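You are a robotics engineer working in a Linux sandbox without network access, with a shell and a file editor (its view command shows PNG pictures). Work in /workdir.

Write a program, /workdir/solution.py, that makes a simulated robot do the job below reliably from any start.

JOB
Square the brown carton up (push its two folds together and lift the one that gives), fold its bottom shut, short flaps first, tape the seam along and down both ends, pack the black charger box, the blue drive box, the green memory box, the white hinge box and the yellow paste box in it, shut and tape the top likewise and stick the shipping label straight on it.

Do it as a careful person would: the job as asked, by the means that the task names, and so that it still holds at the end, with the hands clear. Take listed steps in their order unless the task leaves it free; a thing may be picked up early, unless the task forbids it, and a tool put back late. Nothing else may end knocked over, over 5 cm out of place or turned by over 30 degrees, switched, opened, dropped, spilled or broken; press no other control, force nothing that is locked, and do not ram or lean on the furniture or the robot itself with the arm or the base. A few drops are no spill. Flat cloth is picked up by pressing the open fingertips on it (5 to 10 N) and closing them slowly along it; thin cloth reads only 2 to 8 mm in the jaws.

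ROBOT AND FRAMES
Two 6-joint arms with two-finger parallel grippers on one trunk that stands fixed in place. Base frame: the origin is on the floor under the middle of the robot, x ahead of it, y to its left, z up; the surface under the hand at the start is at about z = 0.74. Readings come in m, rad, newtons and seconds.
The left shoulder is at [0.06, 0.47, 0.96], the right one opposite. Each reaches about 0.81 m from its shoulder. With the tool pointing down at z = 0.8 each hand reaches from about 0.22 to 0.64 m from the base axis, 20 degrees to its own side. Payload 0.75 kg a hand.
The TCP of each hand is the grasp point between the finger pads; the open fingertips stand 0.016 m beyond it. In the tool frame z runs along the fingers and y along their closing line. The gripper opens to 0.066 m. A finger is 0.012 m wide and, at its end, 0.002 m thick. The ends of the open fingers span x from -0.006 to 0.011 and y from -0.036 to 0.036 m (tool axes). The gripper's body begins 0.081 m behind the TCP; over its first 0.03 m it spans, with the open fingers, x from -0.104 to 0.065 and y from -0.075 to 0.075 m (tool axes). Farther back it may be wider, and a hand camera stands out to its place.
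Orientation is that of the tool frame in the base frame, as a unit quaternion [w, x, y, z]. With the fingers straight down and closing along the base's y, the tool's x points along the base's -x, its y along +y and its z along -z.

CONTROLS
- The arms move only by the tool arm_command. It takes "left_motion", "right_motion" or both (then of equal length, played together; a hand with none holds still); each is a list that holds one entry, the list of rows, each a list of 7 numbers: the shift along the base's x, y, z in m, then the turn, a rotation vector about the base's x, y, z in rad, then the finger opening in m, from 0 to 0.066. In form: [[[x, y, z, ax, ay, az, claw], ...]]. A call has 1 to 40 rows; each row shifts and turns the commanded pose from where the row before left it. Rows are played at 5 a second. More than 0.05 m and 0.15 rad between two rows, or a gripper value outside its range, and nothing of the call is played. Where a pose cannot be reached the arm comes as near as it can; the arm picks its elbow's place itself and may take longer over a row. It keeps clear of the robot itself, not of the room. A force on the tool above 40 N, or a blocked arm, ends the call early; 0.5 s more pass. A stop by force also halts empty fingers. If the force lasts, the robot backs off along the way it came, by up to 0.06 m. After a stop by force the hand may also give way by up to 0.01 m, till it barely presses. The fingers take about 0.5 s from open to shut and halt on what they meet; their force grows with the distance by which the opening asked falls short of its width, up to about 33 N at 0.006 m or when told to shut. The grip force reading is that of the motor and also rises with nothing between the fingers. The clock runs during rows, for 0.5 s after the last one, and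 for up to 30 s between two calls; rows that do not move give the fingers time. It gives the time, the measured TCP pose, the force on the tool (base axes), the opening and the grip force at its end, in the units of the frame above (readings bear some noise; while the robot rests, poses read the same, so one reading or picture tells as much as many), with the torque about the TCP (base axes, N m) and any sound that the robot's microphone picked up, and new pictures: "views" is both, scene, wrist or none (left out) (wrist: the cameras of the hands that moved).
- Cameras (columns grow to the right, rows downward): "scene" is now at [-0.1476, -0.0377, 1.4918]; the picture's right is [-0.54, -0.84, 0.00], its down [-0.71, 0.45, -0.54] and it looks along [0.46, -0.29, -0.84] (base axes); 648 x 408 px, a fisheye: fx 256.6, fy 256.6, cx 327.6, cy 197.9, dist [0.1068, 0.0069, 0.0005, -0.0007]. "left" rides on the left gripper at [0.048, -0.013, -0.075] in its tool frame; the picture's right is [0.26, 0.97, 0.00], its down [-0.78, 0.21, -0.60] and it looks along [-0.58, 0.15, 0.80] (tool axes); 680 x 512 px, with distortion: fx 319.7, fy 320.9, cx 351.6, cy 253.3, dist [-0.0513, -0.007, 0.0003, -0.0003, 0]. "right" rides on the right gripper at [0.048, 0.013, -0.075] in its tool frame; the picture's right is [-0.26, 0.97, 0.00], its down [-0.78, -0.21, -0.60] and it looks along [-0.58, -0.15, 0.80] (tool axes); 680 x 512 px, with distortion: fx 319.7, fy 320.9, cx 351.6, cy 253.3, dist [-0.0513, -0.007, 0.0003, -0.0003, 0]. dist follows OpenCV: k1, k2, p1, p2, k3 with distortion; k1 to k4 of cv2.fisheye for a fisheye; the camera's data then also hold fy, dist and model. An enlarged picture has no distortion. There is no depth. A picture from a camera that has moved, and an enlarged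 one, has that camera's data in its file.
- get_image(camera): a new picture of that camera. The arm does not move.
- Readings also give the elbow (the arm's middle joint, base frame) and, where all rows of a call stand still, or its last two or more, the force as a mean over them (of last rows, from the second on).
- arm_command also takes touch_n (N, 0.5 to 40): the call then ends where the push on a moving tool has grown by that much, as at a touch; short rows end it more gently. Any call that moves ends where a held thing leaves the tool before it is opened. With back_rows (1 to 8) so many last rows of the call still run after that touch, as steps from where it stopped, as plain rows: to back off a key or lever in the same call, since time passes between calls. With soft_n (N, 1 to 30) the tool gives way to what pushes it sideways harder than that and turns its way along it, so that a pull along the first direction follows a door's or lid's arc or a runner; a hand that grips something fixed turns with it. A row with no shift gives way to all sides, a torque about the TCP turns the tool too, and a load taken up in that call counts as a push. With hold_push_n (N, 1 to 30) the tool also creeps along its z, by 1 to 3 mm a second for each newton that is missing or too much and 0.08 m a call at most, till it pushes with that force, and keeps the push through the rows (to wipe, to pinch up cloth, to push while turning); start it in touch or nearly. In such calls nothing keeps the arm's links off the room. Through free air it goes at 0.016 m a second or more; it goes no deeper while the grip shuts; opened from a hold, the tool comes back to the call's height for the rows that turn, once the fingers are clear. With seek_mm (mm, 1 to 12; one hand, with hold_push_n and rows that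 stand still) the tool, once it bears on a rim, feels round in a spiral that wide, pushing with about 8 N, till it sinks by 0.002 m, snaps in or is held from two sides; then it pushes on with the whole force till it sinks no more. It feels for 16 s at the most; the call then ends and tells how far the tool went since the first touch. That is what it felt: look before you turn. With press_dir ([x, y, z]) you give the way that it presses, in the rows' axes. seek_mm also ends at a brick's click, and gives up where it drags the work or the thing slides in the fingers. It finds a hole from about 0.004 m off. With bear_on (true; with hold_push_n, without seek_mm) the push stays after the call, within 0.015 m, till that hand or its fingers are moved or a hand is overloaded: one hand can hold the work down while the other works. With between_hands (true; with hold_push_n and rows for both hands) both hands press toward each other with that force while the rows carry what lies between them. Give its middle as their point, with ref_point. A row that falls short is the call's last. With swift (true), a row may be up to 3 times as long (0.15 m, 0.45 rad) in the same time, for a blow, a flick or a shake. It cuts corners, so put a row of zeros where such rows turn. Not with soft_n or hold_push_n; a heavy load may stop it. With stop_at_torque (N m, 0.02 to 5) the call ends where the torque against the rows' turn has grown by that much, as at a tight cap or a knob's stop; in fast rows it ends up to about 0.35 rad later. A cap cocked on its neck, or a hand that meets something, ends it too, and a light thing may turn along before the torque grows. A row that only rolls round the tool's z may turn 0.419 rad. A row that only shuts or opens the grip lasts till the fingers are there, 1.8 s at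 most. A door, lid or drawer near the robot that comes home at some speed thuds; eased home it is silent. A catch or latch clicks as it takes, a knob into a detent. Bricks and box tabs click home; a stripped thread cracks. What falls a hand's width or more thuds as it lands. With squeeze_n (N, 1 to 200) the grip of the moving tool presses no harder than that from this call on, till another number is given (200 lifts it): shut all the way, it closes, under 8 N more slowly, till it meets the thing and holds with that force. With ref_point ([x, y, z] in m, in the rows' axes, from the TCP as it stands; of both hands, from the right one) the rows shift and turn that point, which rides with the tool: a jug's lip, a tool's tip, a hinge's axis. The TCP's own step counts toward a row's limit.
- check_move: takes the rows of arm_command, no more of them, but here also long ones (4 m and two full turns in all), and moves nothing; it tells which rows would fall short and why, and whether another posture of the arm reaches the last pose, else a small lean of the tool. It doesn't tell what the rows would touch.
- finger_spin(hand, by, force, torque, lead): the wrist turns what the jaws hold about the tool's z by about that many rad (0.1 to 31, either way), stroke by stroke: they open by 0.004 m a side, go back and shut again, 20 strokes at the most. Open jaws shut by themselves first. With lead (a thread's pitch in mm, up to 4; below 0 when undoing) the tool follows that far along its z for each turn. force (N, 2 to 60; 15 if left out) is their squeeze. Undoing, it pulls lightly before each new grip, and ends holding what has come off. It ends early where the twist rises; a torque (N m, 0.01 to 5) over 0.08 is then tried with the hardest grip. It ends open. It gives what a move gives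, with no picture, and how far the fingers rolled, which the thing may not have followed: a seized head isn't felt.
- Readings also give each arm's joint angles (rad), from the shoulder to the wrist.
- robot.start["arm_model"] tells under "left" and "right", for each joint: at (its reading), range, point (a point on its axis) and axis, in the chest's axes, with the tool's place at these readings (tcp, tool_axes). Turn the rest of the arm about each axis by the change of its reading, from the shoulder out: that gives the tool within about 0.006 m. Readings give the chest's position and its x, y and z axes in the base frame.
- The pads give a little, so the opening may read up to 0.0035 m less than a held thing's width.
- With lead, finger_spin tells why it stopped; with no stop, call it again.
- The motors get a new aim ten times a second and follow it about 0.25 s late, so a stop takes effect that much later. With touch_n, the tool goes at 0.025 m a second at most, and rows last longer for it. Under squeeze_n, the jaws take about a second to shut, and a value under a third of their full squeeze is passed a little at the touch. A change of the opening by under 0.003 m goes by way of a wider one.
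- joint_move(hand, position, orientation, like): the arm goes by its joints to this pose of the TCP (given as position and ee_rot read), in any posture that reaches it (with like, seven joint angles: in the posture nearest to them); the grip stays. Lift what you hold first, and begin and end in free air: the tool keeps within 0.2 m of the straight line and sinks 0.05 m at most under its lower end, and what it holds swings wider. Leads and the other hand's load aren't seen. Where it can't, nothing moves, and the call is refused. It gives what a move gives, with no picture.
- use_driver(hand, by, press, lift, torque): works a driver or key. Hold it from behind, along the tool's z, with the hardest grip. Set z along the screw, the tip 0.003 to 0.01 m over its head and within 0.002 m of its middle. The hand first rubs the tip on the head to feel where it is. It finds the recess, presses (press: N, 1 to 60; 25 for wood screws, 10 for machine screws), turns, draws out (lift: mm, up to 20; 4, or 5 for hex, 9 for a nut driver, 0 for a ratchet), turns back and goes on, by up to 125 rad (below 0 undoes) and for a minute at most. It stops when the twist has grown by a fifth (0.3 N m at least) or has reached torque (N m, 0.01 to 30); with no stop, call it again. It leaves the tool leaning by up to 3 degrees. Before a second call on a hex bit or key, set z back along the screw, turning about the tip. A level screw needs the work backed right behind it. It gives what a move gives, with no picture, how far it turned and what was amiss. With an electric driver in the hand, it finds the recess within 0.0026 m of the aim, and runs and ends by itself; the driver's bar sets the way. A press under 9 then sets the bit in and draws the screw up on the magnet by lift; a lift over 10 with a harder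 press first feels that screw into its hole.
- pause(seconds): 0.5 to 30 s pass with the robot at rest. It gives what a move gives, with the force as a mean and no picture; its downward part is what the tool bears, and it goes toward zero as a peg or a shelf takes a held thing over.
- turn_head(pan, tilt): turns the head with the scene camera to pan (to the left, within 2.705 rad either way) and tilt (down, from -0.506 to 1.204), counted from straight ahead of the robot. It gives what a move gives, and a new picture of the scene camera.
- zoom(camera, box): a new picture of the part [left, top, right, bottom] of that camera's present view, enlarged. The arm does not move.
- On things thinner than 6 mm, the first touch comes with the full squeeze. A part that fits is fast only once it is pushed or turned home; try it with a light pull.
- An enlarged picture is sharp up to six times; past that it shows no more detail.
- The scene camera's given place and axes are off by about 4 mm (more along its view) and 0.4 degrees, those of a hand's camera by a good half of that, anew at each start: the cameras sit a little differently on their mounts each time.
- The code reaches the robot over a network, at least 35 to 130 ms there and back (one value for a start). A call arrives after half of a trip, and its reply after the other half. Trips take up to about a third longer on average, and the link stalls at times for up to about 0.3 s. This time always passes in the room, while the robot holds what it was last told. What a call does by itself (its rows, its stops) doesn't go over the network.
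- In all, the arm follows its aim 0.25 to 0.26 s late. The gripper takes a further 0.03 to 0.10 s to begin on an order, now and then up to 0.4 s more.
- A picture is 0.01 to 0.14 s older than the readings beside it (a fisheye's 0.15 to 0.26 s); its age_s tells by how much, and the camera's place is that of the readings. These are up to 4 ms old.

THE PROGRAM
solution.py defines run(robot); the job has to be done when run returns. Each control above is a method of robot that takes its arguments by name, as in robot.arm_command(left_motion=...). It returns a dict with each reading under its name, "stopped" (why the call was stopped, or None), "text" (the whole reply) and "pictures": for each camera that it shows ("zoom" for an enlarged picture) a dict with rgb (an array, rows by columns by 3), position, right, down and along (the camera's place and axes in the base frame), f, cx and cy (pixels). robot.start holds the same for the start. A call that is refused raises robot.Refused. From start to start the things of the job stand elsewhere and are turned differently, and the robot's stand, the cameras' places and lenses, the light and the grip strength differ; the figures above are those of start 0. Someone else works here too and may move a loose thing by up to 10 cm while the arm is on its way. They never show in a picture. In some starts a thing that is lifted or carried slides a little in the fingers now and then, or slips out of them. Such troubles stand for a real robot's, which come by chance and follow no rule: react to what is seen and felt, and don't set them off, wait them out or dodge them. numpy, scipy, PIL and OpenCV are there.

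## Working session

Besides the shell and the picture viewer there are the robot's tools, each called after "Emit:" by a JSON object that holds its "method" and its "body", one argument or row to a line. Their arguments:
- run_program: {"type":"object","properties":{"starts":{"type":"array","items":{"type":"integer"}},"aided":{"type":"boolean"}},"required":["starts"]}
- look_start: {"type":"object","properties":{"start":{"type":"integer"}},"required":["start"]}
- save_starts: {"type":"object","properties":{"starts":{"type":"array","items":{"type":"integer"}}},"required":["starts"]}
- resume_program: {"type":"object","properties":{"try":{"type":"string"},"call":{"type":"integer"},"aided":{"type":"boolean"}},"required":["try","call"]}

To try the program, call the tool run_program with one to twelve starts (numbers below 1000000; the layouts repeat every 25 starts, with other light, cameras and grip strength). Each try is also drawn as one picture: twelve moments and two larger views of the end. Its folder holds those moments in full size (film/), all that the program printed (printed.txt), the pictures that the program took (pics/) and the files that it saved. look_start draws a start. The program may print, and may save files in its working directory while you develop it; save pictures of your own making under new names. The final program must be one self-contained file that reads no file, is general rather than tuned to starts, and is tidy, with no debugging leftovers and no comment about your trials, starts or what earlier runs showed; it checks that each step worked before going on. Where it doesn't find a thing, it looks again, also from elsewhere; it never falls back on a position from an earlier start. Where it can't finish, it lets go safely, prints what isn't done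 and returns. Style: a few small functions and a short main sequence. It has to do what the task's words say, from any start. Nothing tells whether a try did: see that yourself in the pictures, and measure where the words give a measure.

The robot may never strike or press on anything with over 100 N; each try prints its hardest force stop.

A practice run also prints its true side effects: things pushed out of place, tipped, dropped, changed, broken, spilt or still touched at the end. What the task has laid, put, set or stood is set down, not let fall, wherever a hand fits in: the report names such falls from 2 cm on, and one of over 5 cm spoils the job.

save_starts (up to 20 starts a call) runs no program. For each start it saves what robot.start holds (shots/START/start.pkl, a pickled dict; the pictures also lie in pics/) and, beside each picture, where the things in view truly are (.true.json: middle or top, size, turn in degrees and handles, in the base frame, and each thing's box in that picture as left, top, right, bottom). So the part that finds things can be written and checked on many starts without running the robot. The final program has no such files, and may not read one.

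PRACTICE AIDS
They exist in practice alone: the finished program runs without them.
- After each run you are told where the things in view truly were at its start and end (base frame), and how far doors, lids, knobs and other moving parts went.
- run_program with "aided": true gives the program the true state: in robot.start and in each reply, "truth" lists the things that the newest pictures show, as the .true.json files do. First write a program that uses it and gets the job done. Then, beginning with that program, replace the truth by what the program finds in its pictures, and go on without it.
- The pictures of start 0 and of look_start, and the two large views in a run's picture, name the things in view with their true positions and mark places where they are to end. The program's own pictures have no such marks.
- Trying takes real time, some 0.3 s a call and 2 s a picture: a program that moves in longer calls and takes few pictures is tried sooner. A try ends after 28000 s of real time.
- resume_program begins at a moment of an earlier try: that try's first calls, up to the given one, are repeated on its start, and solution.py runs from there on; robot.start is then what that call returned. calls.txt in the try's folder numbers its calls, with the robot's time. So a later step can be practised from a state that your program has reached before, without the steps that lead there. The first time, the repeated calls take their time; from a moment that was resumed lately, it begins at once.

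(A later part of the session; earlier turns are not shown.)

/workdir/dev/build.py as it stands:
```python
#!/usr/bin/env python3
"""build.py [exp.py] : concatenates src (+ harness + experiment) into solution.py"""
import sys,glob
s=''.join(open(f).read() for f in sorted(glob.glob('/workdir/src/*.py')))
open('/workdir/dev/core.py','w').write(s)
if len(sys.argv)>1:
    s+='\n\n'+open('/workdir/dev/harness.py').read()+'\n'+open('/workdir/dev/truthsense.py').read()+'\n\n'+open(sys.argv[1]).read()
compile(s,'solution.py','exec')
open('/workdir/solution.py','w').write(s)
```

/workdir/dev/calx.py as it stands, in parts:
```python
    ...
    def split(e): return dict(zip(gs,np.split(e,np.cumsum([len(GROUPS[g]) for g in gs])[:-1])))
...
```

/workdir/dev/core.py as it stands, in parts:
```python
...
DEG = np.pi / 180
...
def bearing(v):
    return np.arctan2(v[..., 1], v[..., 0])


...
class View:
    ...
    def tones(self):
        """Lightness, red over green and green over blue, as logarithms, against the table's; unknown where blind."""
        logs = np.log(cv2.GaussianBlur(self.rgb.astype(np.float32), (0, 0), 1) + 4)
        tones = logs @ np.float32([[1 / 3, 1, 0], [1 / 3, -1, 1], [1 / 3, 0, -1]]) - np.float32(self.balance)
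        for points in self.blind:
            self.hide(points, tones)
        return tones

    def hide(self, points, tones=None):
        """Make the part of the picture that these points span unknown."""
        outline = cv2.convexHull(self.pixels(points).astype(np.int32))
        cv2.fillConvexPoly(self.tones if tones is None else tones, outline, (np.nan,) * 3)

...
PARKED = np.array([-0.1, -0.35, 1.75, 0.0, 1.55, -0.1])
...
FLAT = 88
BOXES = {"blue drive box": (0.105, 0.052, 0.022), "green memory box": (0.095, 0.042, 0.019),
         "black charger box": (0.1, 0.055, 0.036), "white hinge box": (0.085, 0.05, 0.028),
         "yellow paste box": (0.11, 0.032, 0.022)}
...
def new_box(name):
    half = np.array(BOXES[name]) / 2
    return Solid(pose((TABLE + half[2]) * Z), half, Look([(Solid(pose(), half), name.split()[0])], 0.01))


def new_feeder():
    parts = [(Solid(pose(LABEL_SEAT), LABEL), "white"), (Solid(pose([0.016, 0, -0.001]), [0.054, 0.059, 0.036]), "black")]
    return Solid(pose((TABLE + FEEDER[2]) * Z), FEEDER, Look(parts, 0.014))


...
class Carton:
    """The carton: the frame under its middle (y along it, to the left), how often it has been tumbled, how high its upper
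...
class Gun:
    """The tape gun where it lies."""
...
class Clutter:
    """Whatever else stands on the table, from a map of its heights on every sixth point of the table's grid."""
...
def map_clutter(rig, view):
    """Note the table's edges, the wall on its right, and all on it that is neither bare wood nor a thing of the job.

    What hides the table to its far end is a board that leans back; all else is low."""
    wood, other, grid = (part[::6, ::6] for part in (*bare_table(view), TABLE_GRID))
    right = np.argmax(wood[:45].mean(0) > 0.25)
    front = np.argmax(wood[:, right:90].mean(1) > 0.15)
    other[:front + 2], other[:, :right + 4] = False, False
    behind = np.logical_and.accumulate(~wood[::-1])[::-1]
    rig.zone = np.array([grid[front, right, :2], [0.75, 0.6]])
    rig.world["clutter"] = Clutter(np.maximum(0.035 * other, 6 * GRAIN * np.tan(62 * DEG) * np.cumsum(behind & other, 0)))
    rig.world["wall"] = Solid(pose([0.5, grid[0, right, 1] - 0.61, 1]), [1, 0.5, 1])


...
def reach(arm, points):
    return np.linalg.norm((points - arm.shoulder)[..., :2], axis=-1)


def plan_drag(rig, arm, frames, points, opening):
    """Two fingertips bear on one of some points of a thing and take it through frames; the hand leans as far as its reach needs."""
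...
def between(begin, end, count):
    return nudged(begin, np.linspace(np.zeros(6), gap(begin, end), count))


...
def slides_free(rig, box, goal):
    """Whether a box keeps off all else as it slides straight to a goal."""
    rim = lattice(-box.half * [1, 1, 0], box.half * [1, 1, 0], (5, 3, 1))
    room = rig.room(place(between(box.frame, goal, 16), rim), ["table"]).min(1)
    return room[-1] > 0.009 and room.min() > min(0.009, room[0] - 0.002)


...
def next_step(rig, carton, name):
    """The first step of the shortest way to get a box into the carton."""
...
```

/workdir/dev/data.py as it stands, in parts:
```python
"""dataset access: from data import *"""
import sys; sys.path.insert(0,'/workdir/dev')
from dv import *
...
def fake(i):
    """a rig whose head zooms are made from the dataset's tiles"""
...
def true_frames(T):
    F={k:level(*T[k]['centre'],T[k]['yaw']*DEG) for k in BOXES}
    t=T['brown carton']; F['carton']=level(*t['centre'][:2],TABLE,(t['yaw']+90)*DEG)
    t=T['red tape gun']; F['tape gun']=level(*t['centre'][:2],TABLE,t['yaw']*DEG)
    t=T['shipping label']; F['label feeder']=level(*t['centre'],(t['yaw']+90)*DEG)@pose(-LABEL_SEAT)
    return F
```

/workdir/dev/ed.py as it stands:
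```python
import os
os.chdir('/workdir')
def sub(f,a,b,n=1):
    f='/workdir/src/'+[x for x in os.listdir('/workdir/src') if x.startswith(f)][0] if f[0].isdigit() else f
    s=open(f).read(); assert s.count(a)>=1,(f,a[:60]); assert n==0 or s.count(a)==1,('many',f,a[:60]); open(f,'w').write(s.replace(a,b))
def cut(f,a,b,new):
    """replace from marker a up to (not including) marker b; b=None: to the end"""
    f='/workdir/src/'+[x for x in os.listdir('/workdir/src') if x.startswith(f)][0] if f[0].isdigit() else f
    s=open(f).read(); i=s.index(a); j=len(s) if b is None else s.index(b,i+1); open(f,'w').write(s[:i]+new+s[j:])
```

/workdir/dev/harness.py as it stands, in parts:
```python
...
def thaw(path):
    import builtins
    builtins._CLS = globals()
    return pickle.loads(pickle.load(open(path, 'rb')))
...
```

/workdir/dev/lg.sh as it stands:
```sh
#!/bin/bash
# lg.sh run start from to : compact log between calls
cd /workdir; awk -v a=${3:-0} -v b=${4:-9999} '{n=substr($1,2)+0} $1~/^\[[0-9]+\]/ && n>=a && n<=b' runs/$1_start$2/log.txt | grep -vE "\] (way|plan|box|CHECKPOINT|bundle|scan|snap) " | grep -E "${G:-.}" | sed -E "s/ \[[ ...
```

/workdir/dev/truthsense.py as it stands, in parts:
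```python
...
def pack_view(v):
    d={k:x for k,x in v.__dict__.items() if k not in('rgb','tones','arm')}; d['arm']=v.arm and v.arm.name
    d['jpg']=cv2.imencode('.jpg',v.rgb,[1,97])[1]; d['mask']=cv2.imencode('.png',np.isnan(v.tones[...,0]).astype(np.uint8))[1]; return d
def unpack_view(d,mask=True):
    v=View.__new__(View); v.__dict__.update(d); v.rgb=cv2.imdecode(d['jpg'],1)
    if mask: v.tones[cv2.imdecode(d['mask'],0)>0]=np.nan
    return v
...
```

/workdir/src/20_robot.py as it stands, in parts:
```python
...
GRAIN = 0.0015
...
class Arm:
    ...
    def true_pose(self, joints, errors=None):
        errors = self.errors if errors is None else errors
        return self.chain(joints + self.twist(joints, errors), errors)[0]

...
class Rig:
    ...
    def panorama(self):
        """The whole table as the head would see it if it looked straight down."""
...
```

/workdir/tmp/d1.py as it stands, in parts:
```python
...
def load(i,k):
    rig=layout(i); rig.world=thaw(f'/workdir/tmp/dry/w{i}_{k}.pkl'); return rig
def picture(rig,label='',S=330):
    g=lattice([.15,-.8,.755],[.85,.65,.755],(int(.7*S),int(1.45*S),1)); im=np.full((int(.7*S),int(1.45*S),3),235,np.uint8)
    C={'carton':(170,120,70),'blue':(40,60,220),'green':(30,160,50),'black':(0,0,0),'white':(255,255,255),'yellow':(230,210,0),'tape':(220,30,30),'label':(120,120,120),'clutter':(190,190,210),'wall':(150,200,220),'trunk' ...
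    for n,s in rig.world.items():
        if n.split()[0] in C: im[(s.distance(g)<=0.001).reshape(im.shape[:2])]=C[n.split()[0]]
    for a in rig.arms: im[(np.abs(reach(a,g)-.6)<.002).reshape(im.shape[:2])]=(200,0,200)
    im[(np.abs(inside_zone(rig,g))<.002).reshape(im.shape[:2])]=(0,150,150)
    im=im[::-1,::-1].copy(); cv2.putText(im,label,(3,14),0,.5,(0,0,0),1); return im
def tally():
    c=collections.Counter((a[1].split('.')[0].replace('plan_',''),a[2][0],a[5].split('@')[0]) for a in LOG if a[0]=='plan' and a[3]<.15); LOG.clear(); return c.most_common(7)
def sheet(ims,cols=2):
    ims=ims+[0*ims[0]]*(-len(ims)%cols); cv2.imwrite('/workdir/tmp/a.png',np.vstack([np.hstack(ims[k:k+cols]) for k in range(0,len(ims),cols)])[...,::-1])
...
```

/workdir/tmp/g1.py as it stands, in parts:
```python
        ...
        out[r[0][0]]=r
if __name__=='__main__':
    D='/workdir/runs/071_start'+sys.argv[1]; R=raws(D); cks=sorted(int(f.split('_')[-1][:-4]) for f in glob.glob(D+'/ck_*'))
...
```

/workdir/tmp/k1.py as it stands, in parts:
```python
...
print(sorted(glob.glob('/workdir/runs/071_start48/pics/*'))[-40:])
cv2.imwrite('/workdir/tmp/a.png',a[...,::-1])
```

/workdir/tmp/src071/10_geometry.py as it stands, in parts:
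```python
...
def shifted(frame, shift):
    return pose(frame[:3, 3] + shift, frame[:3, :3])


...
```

```bash
cd /workdir; cat > tmp/k2.py <<'E'
"""panoramas with clutter heights from the dataset"""
import sys; sys.path.insert(0,'/workdir/dev')
from data import *
import os
def pano(i):
    p=f'/workdir/tmp/pano{i}.pkl'
    if os.path.exists(p): return pickle.load(open(p,'rb'))
    rig,cal,T=fake(i); v=rig.panorama(); d=dict(v=pack_view(v),T=T); pickle.dump(d,open(p,'wb')); return d
def draw(i):
    d=pano(i); v=unpack_view(d['v']); v.arm=None
    rig=type('R',(),{})(); rig.world={}
    F=true_frames(d['T'])
    for n in BOXES: b=new_box(n); b.frame=F[n]; v.hide(b.corners)
    f=new_feeder(); f.frame=F['label feeder']; v.hide(f.corners)
    g=Gun(); g.frame=F['tape gun']; v.hide(g.corners); v.hide(Carton(F['carton'],lean=FLAT).corners)
    map_clutter(rig,v); c=rig.world['clutter']
    h=(c.room<0).sum(-1)*c.cell if hasattr(c,'room') else None
    im=v.rgb.copy(); H=cv2.resize(h.astype(np.float32),im.shape[1::-1],interpolation=cv2.INTER_NEAREST)
    for lv,col in ((.01,(255,0,255)),(.05,(0,0,255)),(.15,(0,255,255)),(.25,(0,255,0))):
        cs,_=cv2.findContours((H>lv).astype(np.uint8),cv2.RETR_LIST,cv2.CHAIN_APPROX_NONE); cv2.drawContours(im,cs,-1,col,2)
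    im=im[::-1,::-1].copy(); cv2.putText(im,str(i),(5,30),0,1,(255,0,0),2); return im
if __name__=='__main__':
    s=float(sys.argv[2]); ims=[cv2.resize(draw(int(a)),None,fx=s,fy=s,interpolation=cv2.INTER_AREA) for a in sys.argv[3:]]; cols=int(sys.argv[1])
    ims+=[0*ims[0]]*(-len(ims)%cols); cv2.imwrite('/workdir/tmp/a.png',np.vstack([np.hstack(ims[k:k+cols]) for k in range(0,len(ims),cols)])[...,::-1])
E
sed -n 60,80p dev/data.py; python3 dev/build.py; cd tmp; time python3 k2.py 1 1 23
```

```text
    t=T['brown carton']; F['carton']=level(*t['centre'][:2],TABLE,(t['yaw']+90)*DEG)
    t=T['red tape gun']; F['tape gun']=level(*t['centre'][:2],TABLE,t['yaw']*DEG)
    t=T['shipping label']; F['label feeder']=level(*t['centre'],(t['yaw']+90)*DEG)@pose(-LABEL_SEAT)
    return F
real	0m19.007s
user	0m18.300s
sys	0m0.804s
```

View /workdir/tmp/a.png

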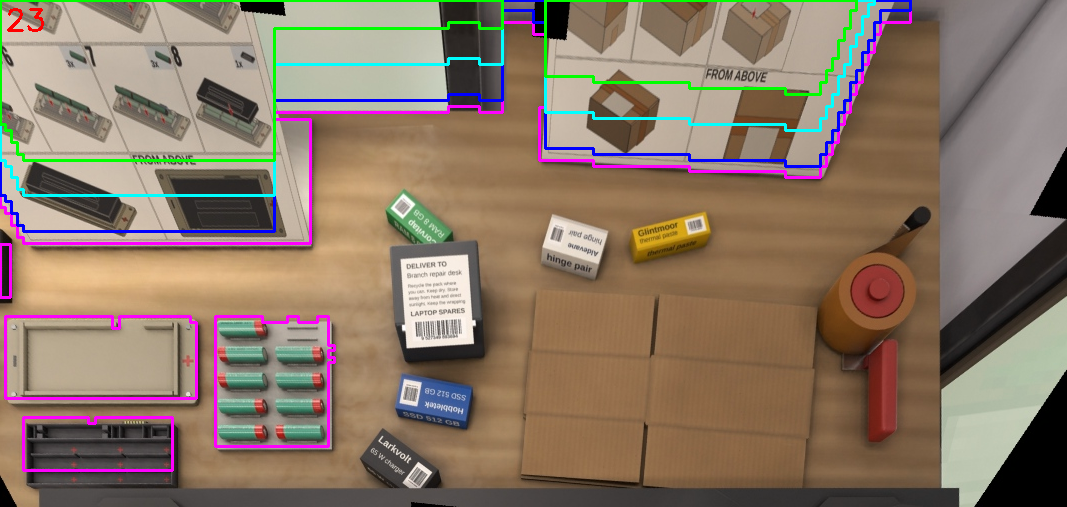

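```bash
cd /workdir; python3 - <<'E'
import sys; sys.path.insert(0,'dev')
from ed import *
sub('50','''    behind = np.logical_and.accumulate(~wood[::-1])[::-1]
''','''    other &= ~ndimage.binary_dilation(np.isnan(view.tones[::6, ::6, 0]))
    hiding = other & np.logical_and.accumulate(~wood[::-1])[::-1]
    boards = np.logical_or.accumulate(ndimage.binary_propagation(hiding, np.ones((1, 3)), other))
''')
sub('50','np.cumsum(behind & other, 0)','np.cumsum(boards, 0)')
E
python3 dev/build.py; cd tmp; (python3 k2.py 1 1 0 1 2 3 4 5 6 7 8 9 10 11 >/dev/null &  python3 k2.py 1 1 12 13 14 15 16 17 18 20 21 22 23 24; wait) ; python3 k2.py 4 .42 0 1 2 3 4 5 6 7 8 9 10 11 12 13 14 15 16 17 18 20 21 22 23 24
```

```text
(no output)
```

View /workdir/tmp/a.png

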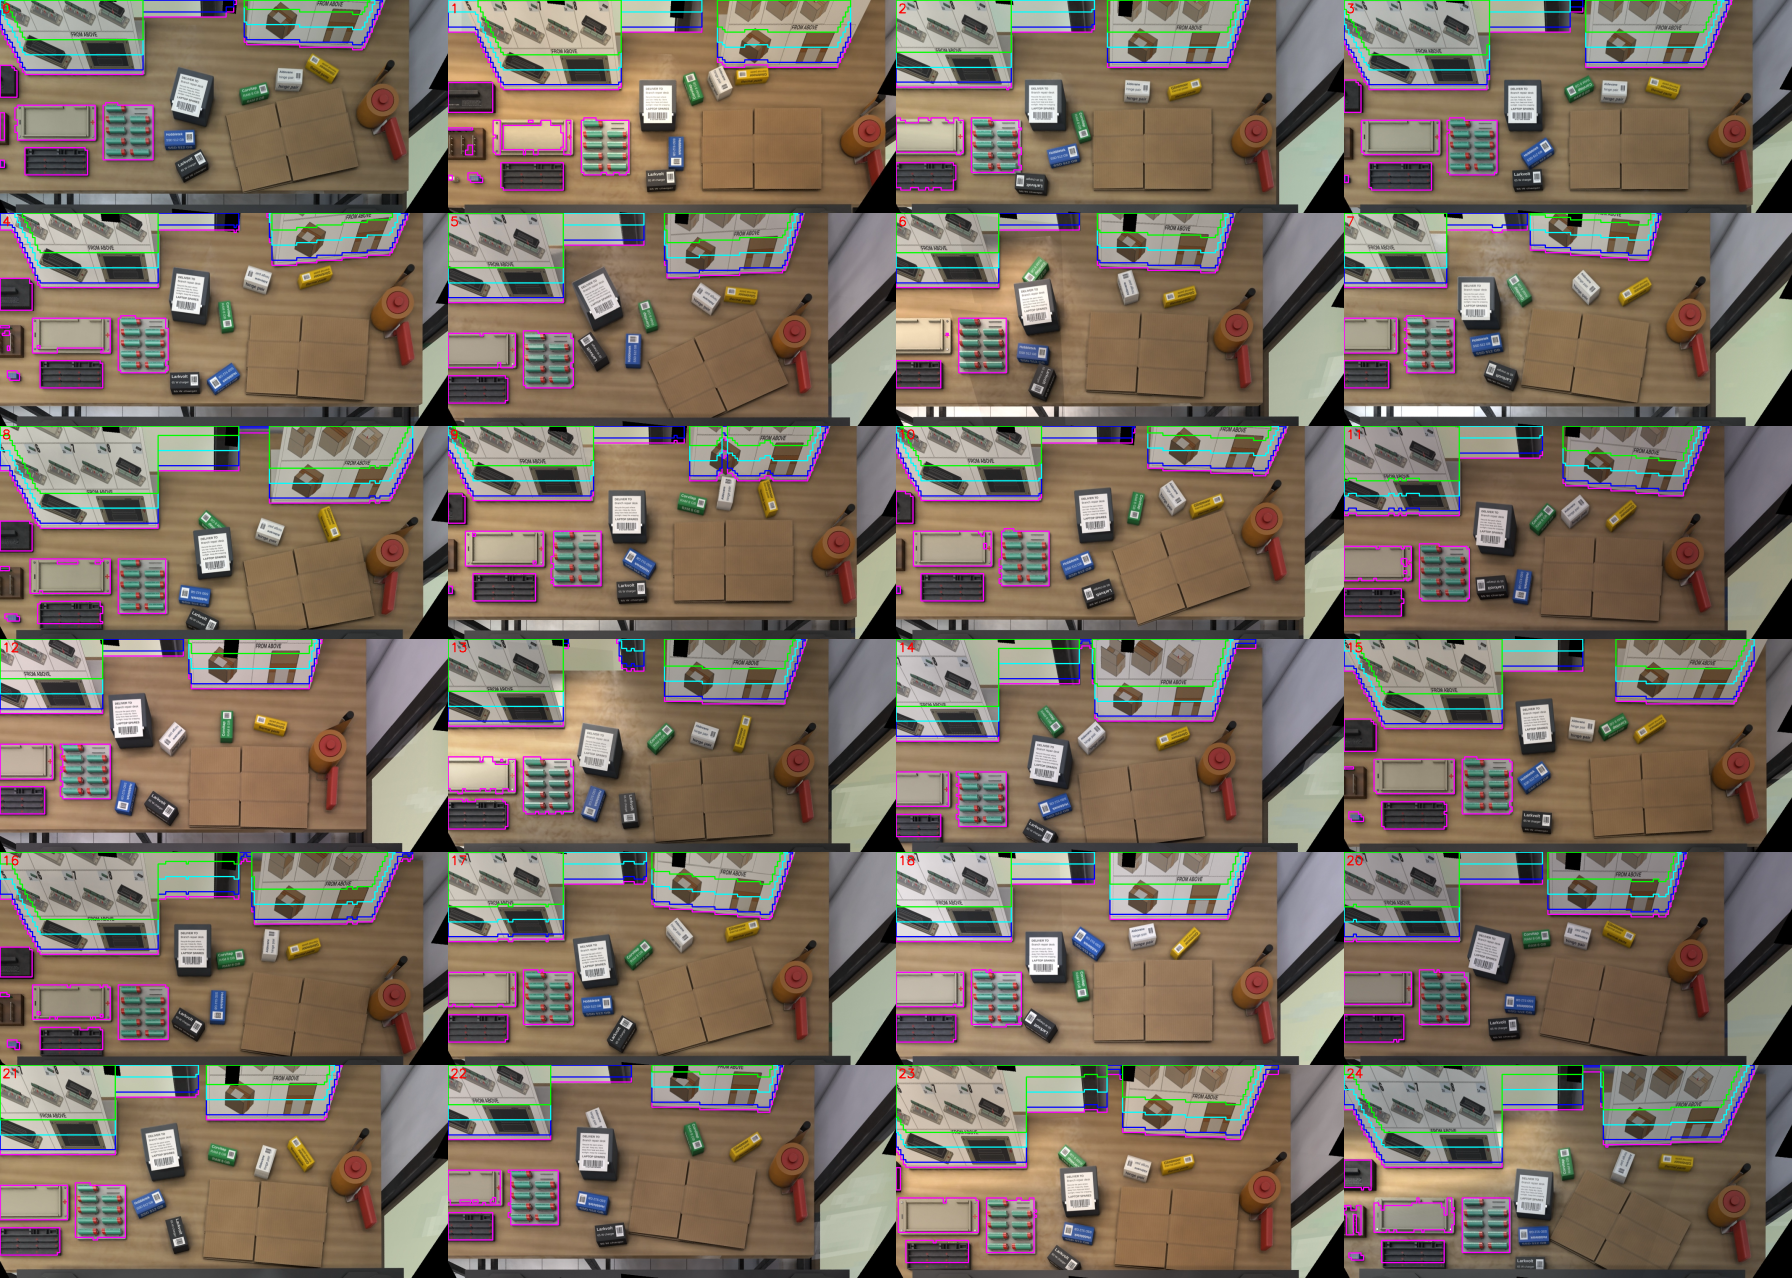

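```bash
cd /workdir; python3 - <<'E'
import sys; sys.path.insert(0,'dev')
from ed import *
sub('50','''    rig.world["clutter"] = Clutter(np.maximum(0.035 * other, 6 * GRAIN * np.tan(62 * DEG) * np.cumsum(boards, 0)))
''','''    slopes = 6 * GRAIN * np.tan(62 * DEG) * ndimage.grey_closing(np.cumsum(boards, 0), (1, 9))
    rig.world["clutter"] = Clutter(np.maximum(0.035 * other, slopes))
''')
E
python3 dev/build.py; for s in 47 46 36 44; do echo == $s; G="SEE (white|green|yellow)|TROUBLE|STEP (9|12|13)|aside" W=130 dev/lg.sh 071 $s 200 | head -24; done; cat dev/sim.py | head -70
```

```text
== 47
[275] STEP 9 pack the green memory box
[278] SEE green h .49 .71 moved -0 -1 0 .3 err -1 1 0 .6
[280] SEE green r .32 .66 moved -0 0 0 .1 err -1 1 0 .7
[284] SEE green r .23 .60 moved -0 -2 0 .5 err 0 1 0 .1
[287] SEE green h .48 .70 moved -0 -0 0 .3 err -0 1 0 .2
[289] SEE green r .25 .63 moved -1 -0 0 .2 err -1 1 0 .4
[335] STEP 12 pack the white hinge box
[338] SEE white h .20 .55 moved -2 0 0 1.0 err 0 1 0 .9
[338] TROUBLE the white hinge box cannot be got hold of
[340] SEE white h .20 .55 moved 0 -0 0 .1 err 1 1 0 .8
[340] TROUBLE the white hinge box cannot be got hold of
[342] SEE white h .20 .55 moved 0 -0 0 .0 err 1 1 0 .8
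[342] TROUBLE the white hinge box cannot be got hold of
[344] SEE white h .20 .55 moved -0 0 0 .1 err 0 1 0 .9
[344] TROUBLE the white hinge box cannot be got hold of
== 46
[241] TROUBLE a move was cut short (out of reach)
[386] STEP 9 pack the green memory box
[389] SEE green h .51 .73 moved -0 0 0 .2 err 3 -0 0 .3
[391] SEE green r .36 .67 moved 63 1 0 12.4 err -8 1 0 .7
[391] TROUBLE the green memory box is no longer where it was
[397] SEE green h .52 .74 moved 10 -2 0 .4 err 3 -0 0 .3
[397] TROUBLE the green memory box cannot be got hold of
[399] SEE green h .52 .73 moved 0 0 0 .1 err 3 -0 0 .2
[399] TROUBLE the green memory box cannot be got hold of
[401] SEE green h .52 .73 moved 0 0 0 .1 err 3 -0 0 .3
[401] TROUBLE the green memory box cannot be got hold of
== 36
[246] TROUBLE a move was cut short (out of reach)
[260] TROUBLE a move was cut short (out of reach)
[409] STEP 9 pack the green memory box
[412] SEE green h .49 .71 moved -1 -0 0 .2 err 1 -0 0 .3
[414] SEE green l .30 .63 moved 1 1 0 .4 err 3 1 0 .7
[418] SEE green l .00 .00 moved -110 -42 0 69.7 err -330 -92 -12 64.3
[419] SEE green lh .00 .00 moved 92 -41 0 104.0 err -129 -92 -12 81.3
[422] SEE green lhl .00 .00 moved 126 60 0 35.0 err -94 10 -12 40.3
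[425] SEE green lhlr .00 .00 moved 125 61 0 38.6 err -95 10 -12 43.9
[428] SEE green lhlrl -.05 .12 moved 159 73 0 24.7 err -61 23 -12 30.0
[431] SEE green lhlrlr -.08 .06 moved 119 74 0 64.4 err -101 23 -12 69.7
[434] SEE green lhlrlrl -.16 .08 moved 149 76 0 3.0 err -71 25 -12 8.4
[437] SEE green lhlrlrlr -.22 .09 moved 148 56 0 33.8 err -72 6 -12 39.1
[437] TROUBLE the green memory box is not to be seen
[443] SEE green h -.04 .00 moved -8 160 0 11.8 err -229 109 -12 17.2
[446] SEE green hl -.09 .07 moved 139 58 0 127.0 err -81 8 -12 58.3
[449] SEE green hlr -.10 .00 moved -71 141 0 71.4 err -291 91 -12 76.7
[452] SEE green hlrl -.19 .00 moved -75 151 0 113.6 err -295 101 -12 71.8
[455] SEE green hlrlr -.23 .00 moved -166 -16 0 7.1 err -386 -66 -12 1.8
[458] SEE green hlrlrl -.27 .00 moved -160 -15 0 14.4 err -380 -66 -12 9.0
[461] SEE green hlrlrlr -.38 .00 moved -154 12 0 82.3 err -374 -39 -12 87.6
[461] TROUBLE the green memory box is not to be seen
[463] SEE green h -.04 .00 moved -8 160 0 11.8 err -229 109 -12 17.2
[466] SEE green hl -.08 .08 moved 141 57 0 34.9 err -79 7 -12 40.2
== 44
[286] STEP 9 pack the green memory box
[289] SEE green h .51 .73 moved -1 -0 0 .2 err 1 1 0 .1
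[291] SEE green l .47 .69 moved 0 0 0 .2 err 1 2 0 .1
[295] SEE green l .50 .71 moved -4 -7 0 .4 err 2 1 0 .5
[298] SEE green h .51 .73 moved -1 0 0 .1 err 1 1 0 .4
[300] SEE green r .25 .62 moved -2 -1 0 .1 err -1 0 0 .3
[350] STEP 12 pack the white hinge box
[353] SEE white h .31 .50 moved -1 -1 0 .5 err 1 1 0 .1
[355] SEE white r .28 .52 moved -1 -0 0 .2 err -0 1 0 .0
[359] SEE white r .28 .50 moved -1 -4 0 .0 err -0 1 0 .1
[362] SEE white h .45 .65 moved 1 1 0 .1 err 1 1 0 .2
[364] SEE white r .26 .61 moved -0 -1 0 .3 err 0 -0 0 .1
[376] STEP 13 pack the yellow paste box
[379] SEE yellow h .49 .74 moved -1 -0 0 .7 err 1 1 0 .1
[381] SEE yellow r .48 .74 moved -1 -0 0 .0 err 0 0 0 .1
[385] SEE yellow r .39 .71 moved 25 -2 0 .0 err 0 -0 0 .1
[388] SEE yellow h .49 .74 moved 1 1 0 .2 err 1 1 0 .3
[390] SEE yellow r .48 .74 moved -1 -1 0 .1 err 0 0 0 .2
[394] SEE yellow r .22 .43 moved 5 -5 0 .2 err 5 1 -5 .5
[395] SEE yellow rh .48 .53 moved 6 -5 0 .2 err 6 1 -5 .1
[398] SEE yellow h .27 .55 moved -0 -2 0 1.5 err 6 -1 -5 1.6
[400] SEE yellow r .21 .45 moved -4 13 0 1.4 err 2 12 -5 .2
[402] TROUBLE the yellow paste box is not between the fingers
[408] SEE yellow h .29 .55 moved 6 -11 0 .2 err 5 0 -5 1.6
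"""offline kinematic stand-in: from sim import *; rig=layout(i)"""
import sys,glob,json,pickle,builtins,os,types,time
_src=''.join(open(f).read() for f in sorted(glob.glob('/workdir/src/*.py')))+open('/workdir/dev/harness.py').read()+open('/workdir/dev/truthsense.py').read()
exec(compile(_src,'core','exec'),globals())
LOG=[]
STARTS=[i for i in range(25) if i!=19]
def note(*a): LOG.append(a)
def keep(*a,**k): pass
snap=checkpoint=wz=probe=witness=stage=keep
def _fake(self,control,**k):
    self.calls=getattr(self,'calls',0)+1
    for a in self.arms:
        a.joints=a.plan; a.reading=a.command; a.width=a.opening+(0 if not len(a.carried) else .02 if a.opening==0 else .006)
        if sys._getframe(3).f_code.co_name=='take_gun' and a.opening==0: a.width=.02
        if a.name+'_motion' in k: self.t=getattr(self,'t',0)+(0.2*len(k[a.name+'_motion'][0])+0.6)/sum('_motion' in x for x in k)
    return {'stopped':None,'text':''}
Rig.call=_fake
_row=Arm.row
def _checked(self,aim):
    before=self.plan; r=_row(self,aim); q,sp=self.posture(aim.pose,self.plan)
    m=min(15*sp,(q-self.limits[0]).min(),(self.limits[1]-q).min(),0.9-np.abs(q-before).max())
    if m<0.02: LOG.append(('ROW',self.name,round(m,2),sys._getframe(3).f_code.co_name))
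    return r
Arm.row=_checked
def locate(rig,name,hands=()): return np.eye(4)
def find_lean(rig,carton): carton.lean=0
def find_hold(rig): pass
def find_folds(rig,carton,numbers): return [90]
def find_carton(rig,expected,former): rig.world['carton']=expected; return True
def tape_shows(rig,carton): return True
Rig.survey=lambda self,p:None
def tones_of(v,p): return np.tile([1,-.2,-.3],(len(p),1))
def find_label(rig,carton): return Sighting(1,float(hasattr(rig.left,'hold')),label_place(carton))
def layout(i):
    rig=Rig(types.SimpleNamespace(start=pickle.load(open(f'/workdir/shots/{i}/start.pkl','rb'))))
    for a in rig.arms: a.plan=a.joints=PARKED.copy(); a.goal=a.command=a.reading=a.true_pose(a.plan)
    rig.world,rig.zone=thaw(f'/workdir/tmp/world{i}.pkl'); LOG.clear()
    return rig
_plan=Rig.plan
def _why(self,arm,make,opening,touch=(),beside=None,onward=False,**ch):
    p=_plan(self,arm,make,opening,touch,beside,onward,**ch); q=p.postures
    if not WHY: LOG[-1]=LOG[-1]+('',); return p
    R={'q%d'%(j+1):np.minimum(q[:,j]-arm.limits[0,j],arm.limits[1,j]-q[:,j])/0.25 for j in range(6)}
    R['sing']=(q[:,4]*np.sign(q[0,4])-0.1)/0.25
    R['jump']=np.r_[0.8-np.abs(np.diff(q,axis=0)).max(-1),1]/0.25
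    poses=densified(np.array([[arm.goal]*onward+[a.pose for a in p.run if a.pose is not None]]))[0]
    R['reach']=(15*arm.solve(poses,q[0])[1]-0.05)/0.25
    links,body,ends=arm.outline(q,opening); n=len(q)
    for k,s in self.world.items():
        k2=k[:5]
        R['link/'+k2]=(s.distance(links).reshape(n,-1).min(1)-0.04)/0.025; R['body/'+k2]=s.distance(body).reshape(n,-1).min(1)/0.025
        if k not in touch: R['end/'+k2]=s.distance(ends).reshape(n,-1).min(1)/0.025
    c=self.clearance(arm,q,opening,touch,beside)/0.025
    k=min(R,key=lambda k:R[k].min()); why='%s@%.0f%%'%(k,100*R[k].argmin()/len(R[k])) if R[k].min()<c+1e-6 else 'other'
    LOG[-1]=LOG[-1]+(why,); return p
WHY=True
Rig.plan=_why
_sweep=Rig.sweep
def _sw(self,points):
    s=_sweep(self,points); k=min((k for k in self.world if k not in('table','carton')),key=lambda k:self.world[k].distance(s.points).min())
    LOG.append(('plan','sweep','-',s.score,{},k[:5])); return s
Rig.sweep=_sw
def report(v=False,lim=.3):
    out=[]
    for a in LOG:
        if a[0]=='plan' and (v or a[3]<lim): out.append('%s %s %.2f %s %s'%(a[1].split('.')[0].replace('plan_',''),a[2][0],a[3],list(a[4].values()) if v else '',a[5] if a[3]<0.6 else ''))
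        if a[0]=='way' and a[3]<0.01: out.append('way %s %d %.3f'%a[1:4])
        if a[0]=='ROW' and str(a[1:2]+a[3:]) not in out: out.append(str(a[1:2]+a[3:]))
    LOG.clear(); return out
def lenient():
```

```bash
cd /workdir; cat > tmp/k3.py <<'E'
import sys; sys.path.insert(0,'/workdir/tmp')
from d1 import *
def at(run,s,call):
    cks=sorted(int(f.split('_')[-1][:-4]) for f in glob.glob(f'/workdir/runs/{run}_start{s}/ck_*.pkl')); rig=thaw(f'/workdir/runs/{run}_start{s}/ck_{max(c for c in cks if c<=call)}.pkl')
    for f in sorted(glob.glob(f'/workdir/runs/{run}_start{s}/*_see*.pkl')):
        n=int(os.path.basename(f)[:3])
        if rig.calls<n<=call:
            d=thaw(f)
            if d['name'] in rig.world: rig.world[d['name']].frame=d['s'].frame
    for a in rig.arms: a.plan=a.joints=PARKED.copy(); a.goal=a.command=a.reading=a.true_pose(a.plan)
    return rig
if __name__=='__main__':
    ims=[]
    for s,call,name in ((47,338,'white hinge box'),(46,397,'green memory box'),(48,265,'green memory box'),(36,412,'green memory box')):
        rig=at('071',s,call); b=rig.world[name]; t=time.time()
        st=next_step(rig,rig.world['carton'],name); print(s,b.middle,bearing(b.frame[:3,0])/DEG,[reach(a,b.middle).round(3) for a in rig.arms],st and st[1] and st[1].middle,tally(),time.time()-t)
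        ims.append(picture(rig,str(s),S=420))
    sheet(ims)
E
cd tmp; python3 k3.py
```

```text
47 [0.717 0.211 0.754] 21.13664091472055 [np.float64(0.706), np.float64(0.947)] None [(('drag', 'l', 'end/label'), 7), (('drag', 'l', 'body/label'), 7), (('pick', 'l', 'reach'), 2), (('inside', 'l', 'reach'), 1), (('pick', 'l', 'body/label'), 1)] 10.091901063919067
46 [ 0.693 -0.044  0.749] 87.31680114102659 [np.float64(0.815), np.float64(0.762)] None [(('drag', 'r', 'link/carto'), 132), (('inside', 'l', 'reach'), 1)] 18.97702383995056
48 [0.603 0.117 0.749] 48.236769604578726 [np.float64(0.648), np.float64(0.8)] [0.669 0.184 0.749] [(('pick', 'l', 'reach'), 77), (('drag', 'l', 'q2'), 26), (('pick', 'l', 'q2'), 4), (('pick', 'l', 'end/label'), 3), (('inside', 'l', 'reach'), 1), (('drag', 'l', 'body/label'), 1), (('drag', 'l', 'sing'), 1)] 24.806166887283325
36 [0.627 0.036 0.749] -40.66388612469711 [np.float64(0.715), np.float64(0.76)] [ 0.382 -0.027  0.749] [(('drag', 'r', 'link/carto'), 2), (('inside', 'l', 'reach'), 1), (('pick', 'r', 'reach'), 1)] 1.3788244724273682
```

View /workdir/tmp/a.png

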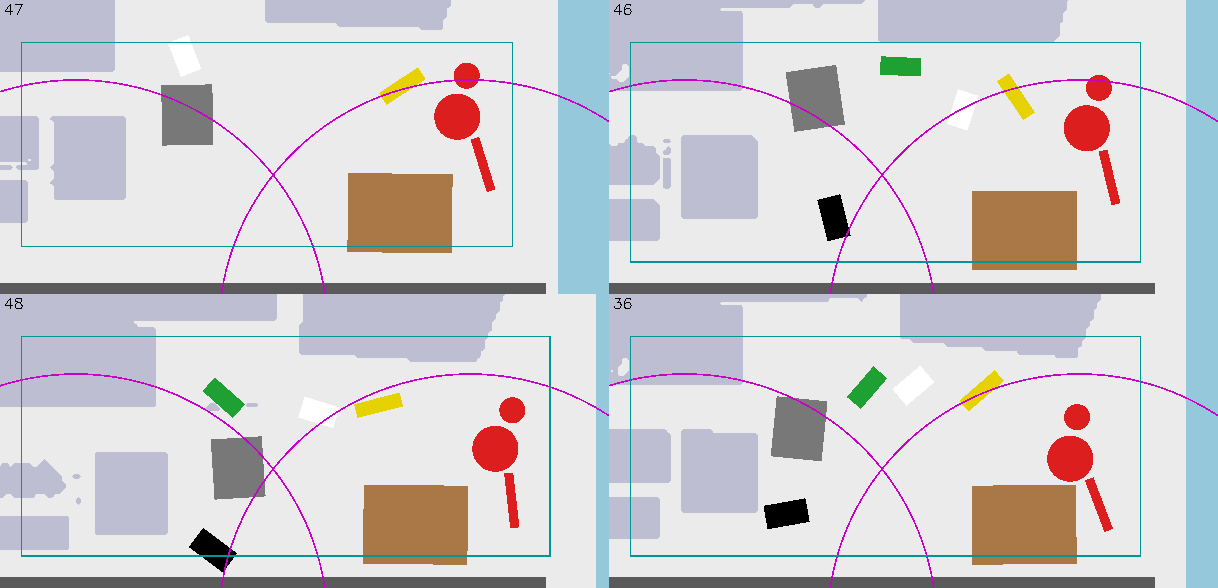

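```bash
cd /workdir; cat > tmp/k4.py <<'E'
from k3 import *
rig=at('071',47,338); name='white hinge box'; box=rig.world.pop(name); arm=rig.left
print(rig.world['label feeder'].frame[:3,3],bearing(rig.world['label feeder'].frame[:3,0])/DEG)
for d in ((0,.03),(0,.06),(0,.1),(-.01,.1),(0,-.03),(0,-.06),(-.01,-.1),(-.02,-.13),(.01,.03)):
    goal=shifted(box.frame,[*d,0]); out=[slides_free(rig,box,goal)]
    for pts in ([0,-.01,-.025],[0.01,0.02]):
      for op in (.034,.02,0.008):
        LOG.clear(); p=plan_drag(rig,arm,between(box.frame,goal,2),[x*X+box.half[2]*Z for x in pts],op)
        out.append('%.2f %s %d/%d/%.0f'%(p.score,LOG[-1][-1][:7],p.choice['extra'],p.choice['swing'],p.choice['point'][0]*1000))
    print(d,*out,sep=' | ')
E
cd tmp; time python3 k4.py; grep -n "class Solid" -A32 ../src/10_geometry.py; grep -n "def fingertips" -A6 ../src/10_geometry.py
```

```text
[0.577 0.204 0.777] 1.058600035356947
(0, 0.03) | True | -0.31 body/la -2/-18/0 | -0.31 body/la -2/-18/0 | 0.02 end/lab 2/-30/0 | -0.06 body/la -2/-18/20 | -0.06 body/la -2/-18/20 | -0.06 body/la -2/-18/20
(0, 0.06) | True | -0.26 end/lab -1/-24/0 | -0.09 body/la 5/-36/0 | -0.03 body/la 2/-30/0 | -0.06 end/lab 1/-30/10 | 0.02 body/la 1/-30/10 | 0.02 body/la 1/-30/10
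(0, 0.1) | True | -0.34 end/lab 5/-36/0 | -0.15 end/lab -1/-30/-10 | -0.10 end/lab 5/-30/0 | -0.11 body/cl -2/-24/20 | -0.11 body/cl -2/-24/20 | -0.11 body/cl -2/-24/20
(-0.01, 0.1) | True | -0.34 end/lab 5/-36/0 | -0.11 end/lab 5/-36/0 | -0.09 body/la 5/-36/0 | 0.04 q2@20% -2/-24/20 | 0.04 q2@20% -2/-24/20 | 0.04 q2@20% -2/-24/20
(0, -0.03) | True | -0.56 body/la -2/0/-25 | -0.50 body/la 5/-36/-25 | -0.50 body/la 5/-36/-25 | -0.63 body/la 5/-18/20 | -0.63 body/la 5/-18/20 | -0.63 body/la 5/-18/20
(0, -0.06) | True | -0.83 body/la -2/0/-25 | -0.83 body/la -2/0/-25 | -0.83 body/la -2/0/-25 | -0.92 body/la 5/-18/20 | -0.92 body/la 5/-18/20 | -0.92 body/la 5/-18/20
(-0.01, -0.1) | True | -1.05 body/la -2/0/-25 | -1.05 body/la -2/0/-25 | -1.05 body/la -2/0/-25 | -1.07 body/la -2/0/10 | -1.07 body/la -2/0/10 | -1.07 body/la -2/0/10
(-0.02, -0.13) | True | -0.97 body/la -2/0/-25 | -0.97 body/la -2/0/-25 | -0.97 body/la -2/0/-25 | -1.49 body/la 5/0/10 | -1.49 body/la 5/0/10 | -1.49 body/la 5/0/10
(0.01, 0.03) | True | -0.32 body/la -2/-18/0 | -0.32 body/la -2/-18/0 | 0.02 end/lab 2/-30/0 | -0.07 body/la -2/-18/20 | -0.07 body/la -2/-18/20 | -0.07 body/la -2/-18/20
126:class Solid:
127-    """A box with its frame at its middle, and what it looks like."""
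128-
129-    def __init__(self, frame, half, look=None):
130-        self.frame, self.half, self.look = frame, np.array(half, float), look
131-
132-    @property
133-    def middle(self):
134-        return self.frame[:3, 3]
135-
136-    @property
137-    def corners(self):
138-        return place(self.frame, block(0, self.half))
139-
140-    def distance(self, points):
141-        beyond = np.abs(place(inverse(self.frame), points)) - self.half
142-        return np.linalg.norm(np.maximum(beyond, 0), axis=-1) + np.minimum(beyond.max(-1), 0)
143-
144-    def hides(self, eye, points):
145-        """Whether it stands between an eye and points."""
146-        begin, ends = place(inverse(self.frame), eye), place(inverse(self.frame), points)
147-        shares = np.array([(side * (self.half - 0.0008) - begin) / (ends - begin + 1e-9) for side in (-1, 1)])
148-        return np.maximum(shares.min(0).max(-1), 0) < np.minimum(shares.max(0).min(-1), 1)
149-
150-    def edges(self, step):
151-        """Pairs of points a millimetre apart along its edges."""
152-        ends = [(a, b) for a, b in itertools.combinations(block(0, self.half), 2) if (a != b).sum() == 1]
153-        points = [[a + (b - a) * (k + 0.5) / count + shift * unit(b - a) for shift in (0, 0.001)] for a, b in ends
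154-                  for count in [round(np.linalg.norm(b - a) / step)] for k in range(count)]
155-        return place(self.frame, points)
156-
157-
158-class Disc(Solid):
93:def fingertips(point, axes, aside=0.0):
94-    """The tool pose with the fingers' end at a point, or that place on its end which lies so far along the closing line."""
95-    return pose(point - axes @ [0, aside, TIP], axes)
96-
97-
98-def heading(angle):
99-    return np.array([np.cos(angle), np.sin(angle), 0.0])
real	0m37.988s
user	0m37.981s
sys	0m0.224s
```

```bash
cd /workdir; cat src/35_seeing.py; cat dev/ed.py; cat tmp/d4.py; sed -n 70,100p dev/sim.py
```

```text
# ---------------------------------------------------------------- seeing

# The least and the greatest tones of each colour.
TINTS = {"brown": ((-1.4, -0.14, -0.14), (0.9, 0.14, 0.2)), "red": ((-1.5, 0.35, -0.7), (1, 3, 0)),
         "blue": ((-1.5, -3, -3), (1, -0.3, -0.52)), "green": ((-1.5, -3, -0.12), (1, -0.35, 3)),
         "yellow": ((-1.2, -0.25, 0.3), (1, 0.12, 4)), "orange": ((-1.2, 0.08, 0.04), (0.8, 0.5, 1.5)),
         "white": ((0.0, -0.33, -0.42), (2, -0.08, -0.14)), "black": ((-5, -0.45, -0.55), (-0.08, -0.1, -0.17))}

Sighting = collections.namedtuple("Sighting", "score share frame")


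def tinted(tones, low, high):
    """How surely tones lie between bounds."""
    inside = np.minimum(tones - np.float32(low), np.float32(high) - tones)
    return np.clip(np.minimum(np.minimum(inside[..., 0], inside[..., 1]), inside[..., 2]) / 0.06 + 0.5, 0, 1)


class Look:
    """What a thing shows: the edges of its solids, each with the colour beside it (None: it only hides others)."""

    def __init__(self, parts, step, wanted=lambda pairs: pairs):
        self.solids = [solid for solid, _ in parts]
        edges = [(wanted(solid.edges(step)), TINTS[tint]) for solid, tint in parts if tint]
        self.edges = np.vstack([pairs for pairs, _ in edges])
        self.bounds = np.float32([bounds for pairs, bounds in edges for _ in pairs])
        self.stride = 0.012 / np.linalg.norm(self.edges[:, 0, :2], axis=1).max()

    def evidence(self, view, frame, frames, width):
        """For frames near the given one, how well each edge point in sight lies within a width of such an edge."""
        eye = place(inverse(frame), view.eye)
        seen = ~np.any([solid.hides(eye, self.edges[:, 0]) for solid in self.solids], axis=0)
        seen = np.flatnonzero(seen)[::1 + len(self.edges) // 200 * (len(frames) > 500)]
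        edges, (low, high) = self.edges[seen], self.bounds[seen].swapaxes(0, 1)
        way = np.diff(view.pixels(place(frame, edges)), axis=1)[:, 0] + 1e-9
        reach = np.maximum(1.2, width * view.focal[0] / np.linalg.norm(edges[:, 0] - eye, axis=1))
        across = unit(way)[:, ::-1] * [1, -1] * reach[:, None]
        pixels = view.pixels(place(frames, edges[:, 0]))
        one, other = view.tones_at(pixels + across), view.tones_at(pixels - across)
        contrast = np.linalg.norm(one - other, axis=-1)
        return np.maximum(tinted(one, low, high), tinted(other, low, high)) * contrast / (contrast + 0.12)

    def score(self, views, frame, frames, width):
        """What cannot be seen counts neither for nor against a frame."""
        return sum(np.nansum(self.evidence(view, frame, frames, width) - 0.2, axis=1) for view in views) / len(self.edges)

    def fit(self, views, frame, spread, leash=0.0, pivot=np.eye(4)):
        """The best frame within about a spread of shifts and turns, in its own axes or those of a pivot on it."""
        chance, spread = np.random.default_rng(0), np.array(spread, float)
        varied = lambda steps: frame @ pivot @ nudged(np.eye(4), steps * spread) @ inverse(pivot)
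        middle, cover = np.zeros(6), np.eye(6)
        count = 60 * np.count_nonzero(spread)
        for width in np.geomspace(max(spread[:3].max() / 1.5, 0.0015), 0.0007, 3 + 2 * np.count_nonzero(spread)):
            steps = chance.multivariate_normal(middle, cover, count) * (spread > 0)
            frames = varied(np.vstack([middle, steps]))
            scores = self.score(views, frames[0], frames[1:], width) - leash * (steps ** 2).sum(1)
            best = steps[np.argsort(-scores)[:count // 8]]
            middle, cover = best.mean(0), 0.3 * cover + np.cov(best.T)
        return self.judge(views, varied(middle))

    def judge(self, views, frame, width=0.0015):
        found = np.hstack([self.evidence(view, frame, frame[None], width)[0] for view in views])
        return Sighting(np.nansum(found - 0.2) / len(self.edges), np.nansum(found) / (np.isfinite(found).sum() + 10), frame)

    def search(self, views, spots, yaws, count=4):
        """Sightings of the likeliest few level frames, well apart, of those at these spots and turns."""
        yaws = np.arange(*yaws, self.stride)
        scores = np.array([self.score(views, level(*spots.mean(0), yaw), pose(spots, turn(yaw * Z)), 0.005) for yaw in yaws])
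        for _ in range(count):
            k, best = np.unravel_index(scores.argmax(), scores.shape)
            yield self.settle(views, level(*spots[best], yaws[k]))
            scores[np.ix_(np.abs(yaws - yaws[k]) < 2.5 * self.stride, np.linalg.norm(spots - spots[best], axis=1) < 0.025)] = -1

    def settle(self, views, frame):
        return self.fit(views, frame, [0.005, 0.005, 0, 0, 0, 0.6 * self.stride])


def tones_of(view, points):
    return view.tones_at(view.pixels(points)[None])[0]


def white_balance(rig, views):
    """Learn the tones of the table's wood in each camera."""
    table = lattice([0.25, -0.5, TABLE], [0.65, 0.25, TABLE], (20, 30, 1))
    for name, arm in (("head", None), *zip(HANDS, rig.arms)):
        tones = np.vstack([tones_of(view, table) for view in views if view.arm is arm])
        rig.balance[name] = np.median(tones[tinted(tones, (3.5, 0.08, 0.15), (5.5, 0.35, 0.5)) > 0.5], axis=0)
import os
os.chdir('/workdir')
def sub(f,a,b,n=1):
    f='/workdir/src/'+[x for x in os.listdir('/workdir/src') if x.startswith(f)][0] if f[0].isdigit() else f
    s=open(f).read(); assert s.count(a)>=1,(f,a[:60]); assert n==0 or s.count(a)==1,('many',f,a[:60]); open(f,'w').write(s.replace(a,b))
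def cut(f,a,b,new):
    """replace from marker a up to (not including) marker b; b=None: to the end"""
    f='/workdir/src/'+[x for x in os.listdir('/workdir/src') if x.startswith(f)][0] if f[0].isdigit() else f
    s=open(f).read(); i=s.index(a); j=len(s) if b is None else s.index(b,i+1); open(f,'w').write(s[:i]+new+s[j:])
from d1 import *
sim.WHY=False
exec(open('t9.py').read().split('sim.WHY=False')[1].split('for i in map')[0])
for a in sys.argv[1:]:
    i,k,*n=map(int,a.split('_')); rig=load(i,k); t=time.time(); out=[]
    try:
        for k in range(k,k+(n+[1])[0]): steps()[k][1](rig,rig.world['carton']); out+=['%d:%s'%(k,rooms())]
    except Failed as e: out+=[rooms(),'FAIL',str(e)]
    print(a,*out,'%.0fs'%(time.time()-t),flush=True)
def lenient():
    def enter(self,*plans):
        for p in plans:
            a=p.arm; a.plan=a.joints=p.postures[0]; a.goal=a.command=a.true_pose(a.plan); a.opening=p.opening
    Rig.enter=enter; Rig.travel=lambda self,a,q,o:(setattr(a,'plan',q),setattr(a,'goal',a.true_pose(q)))
```

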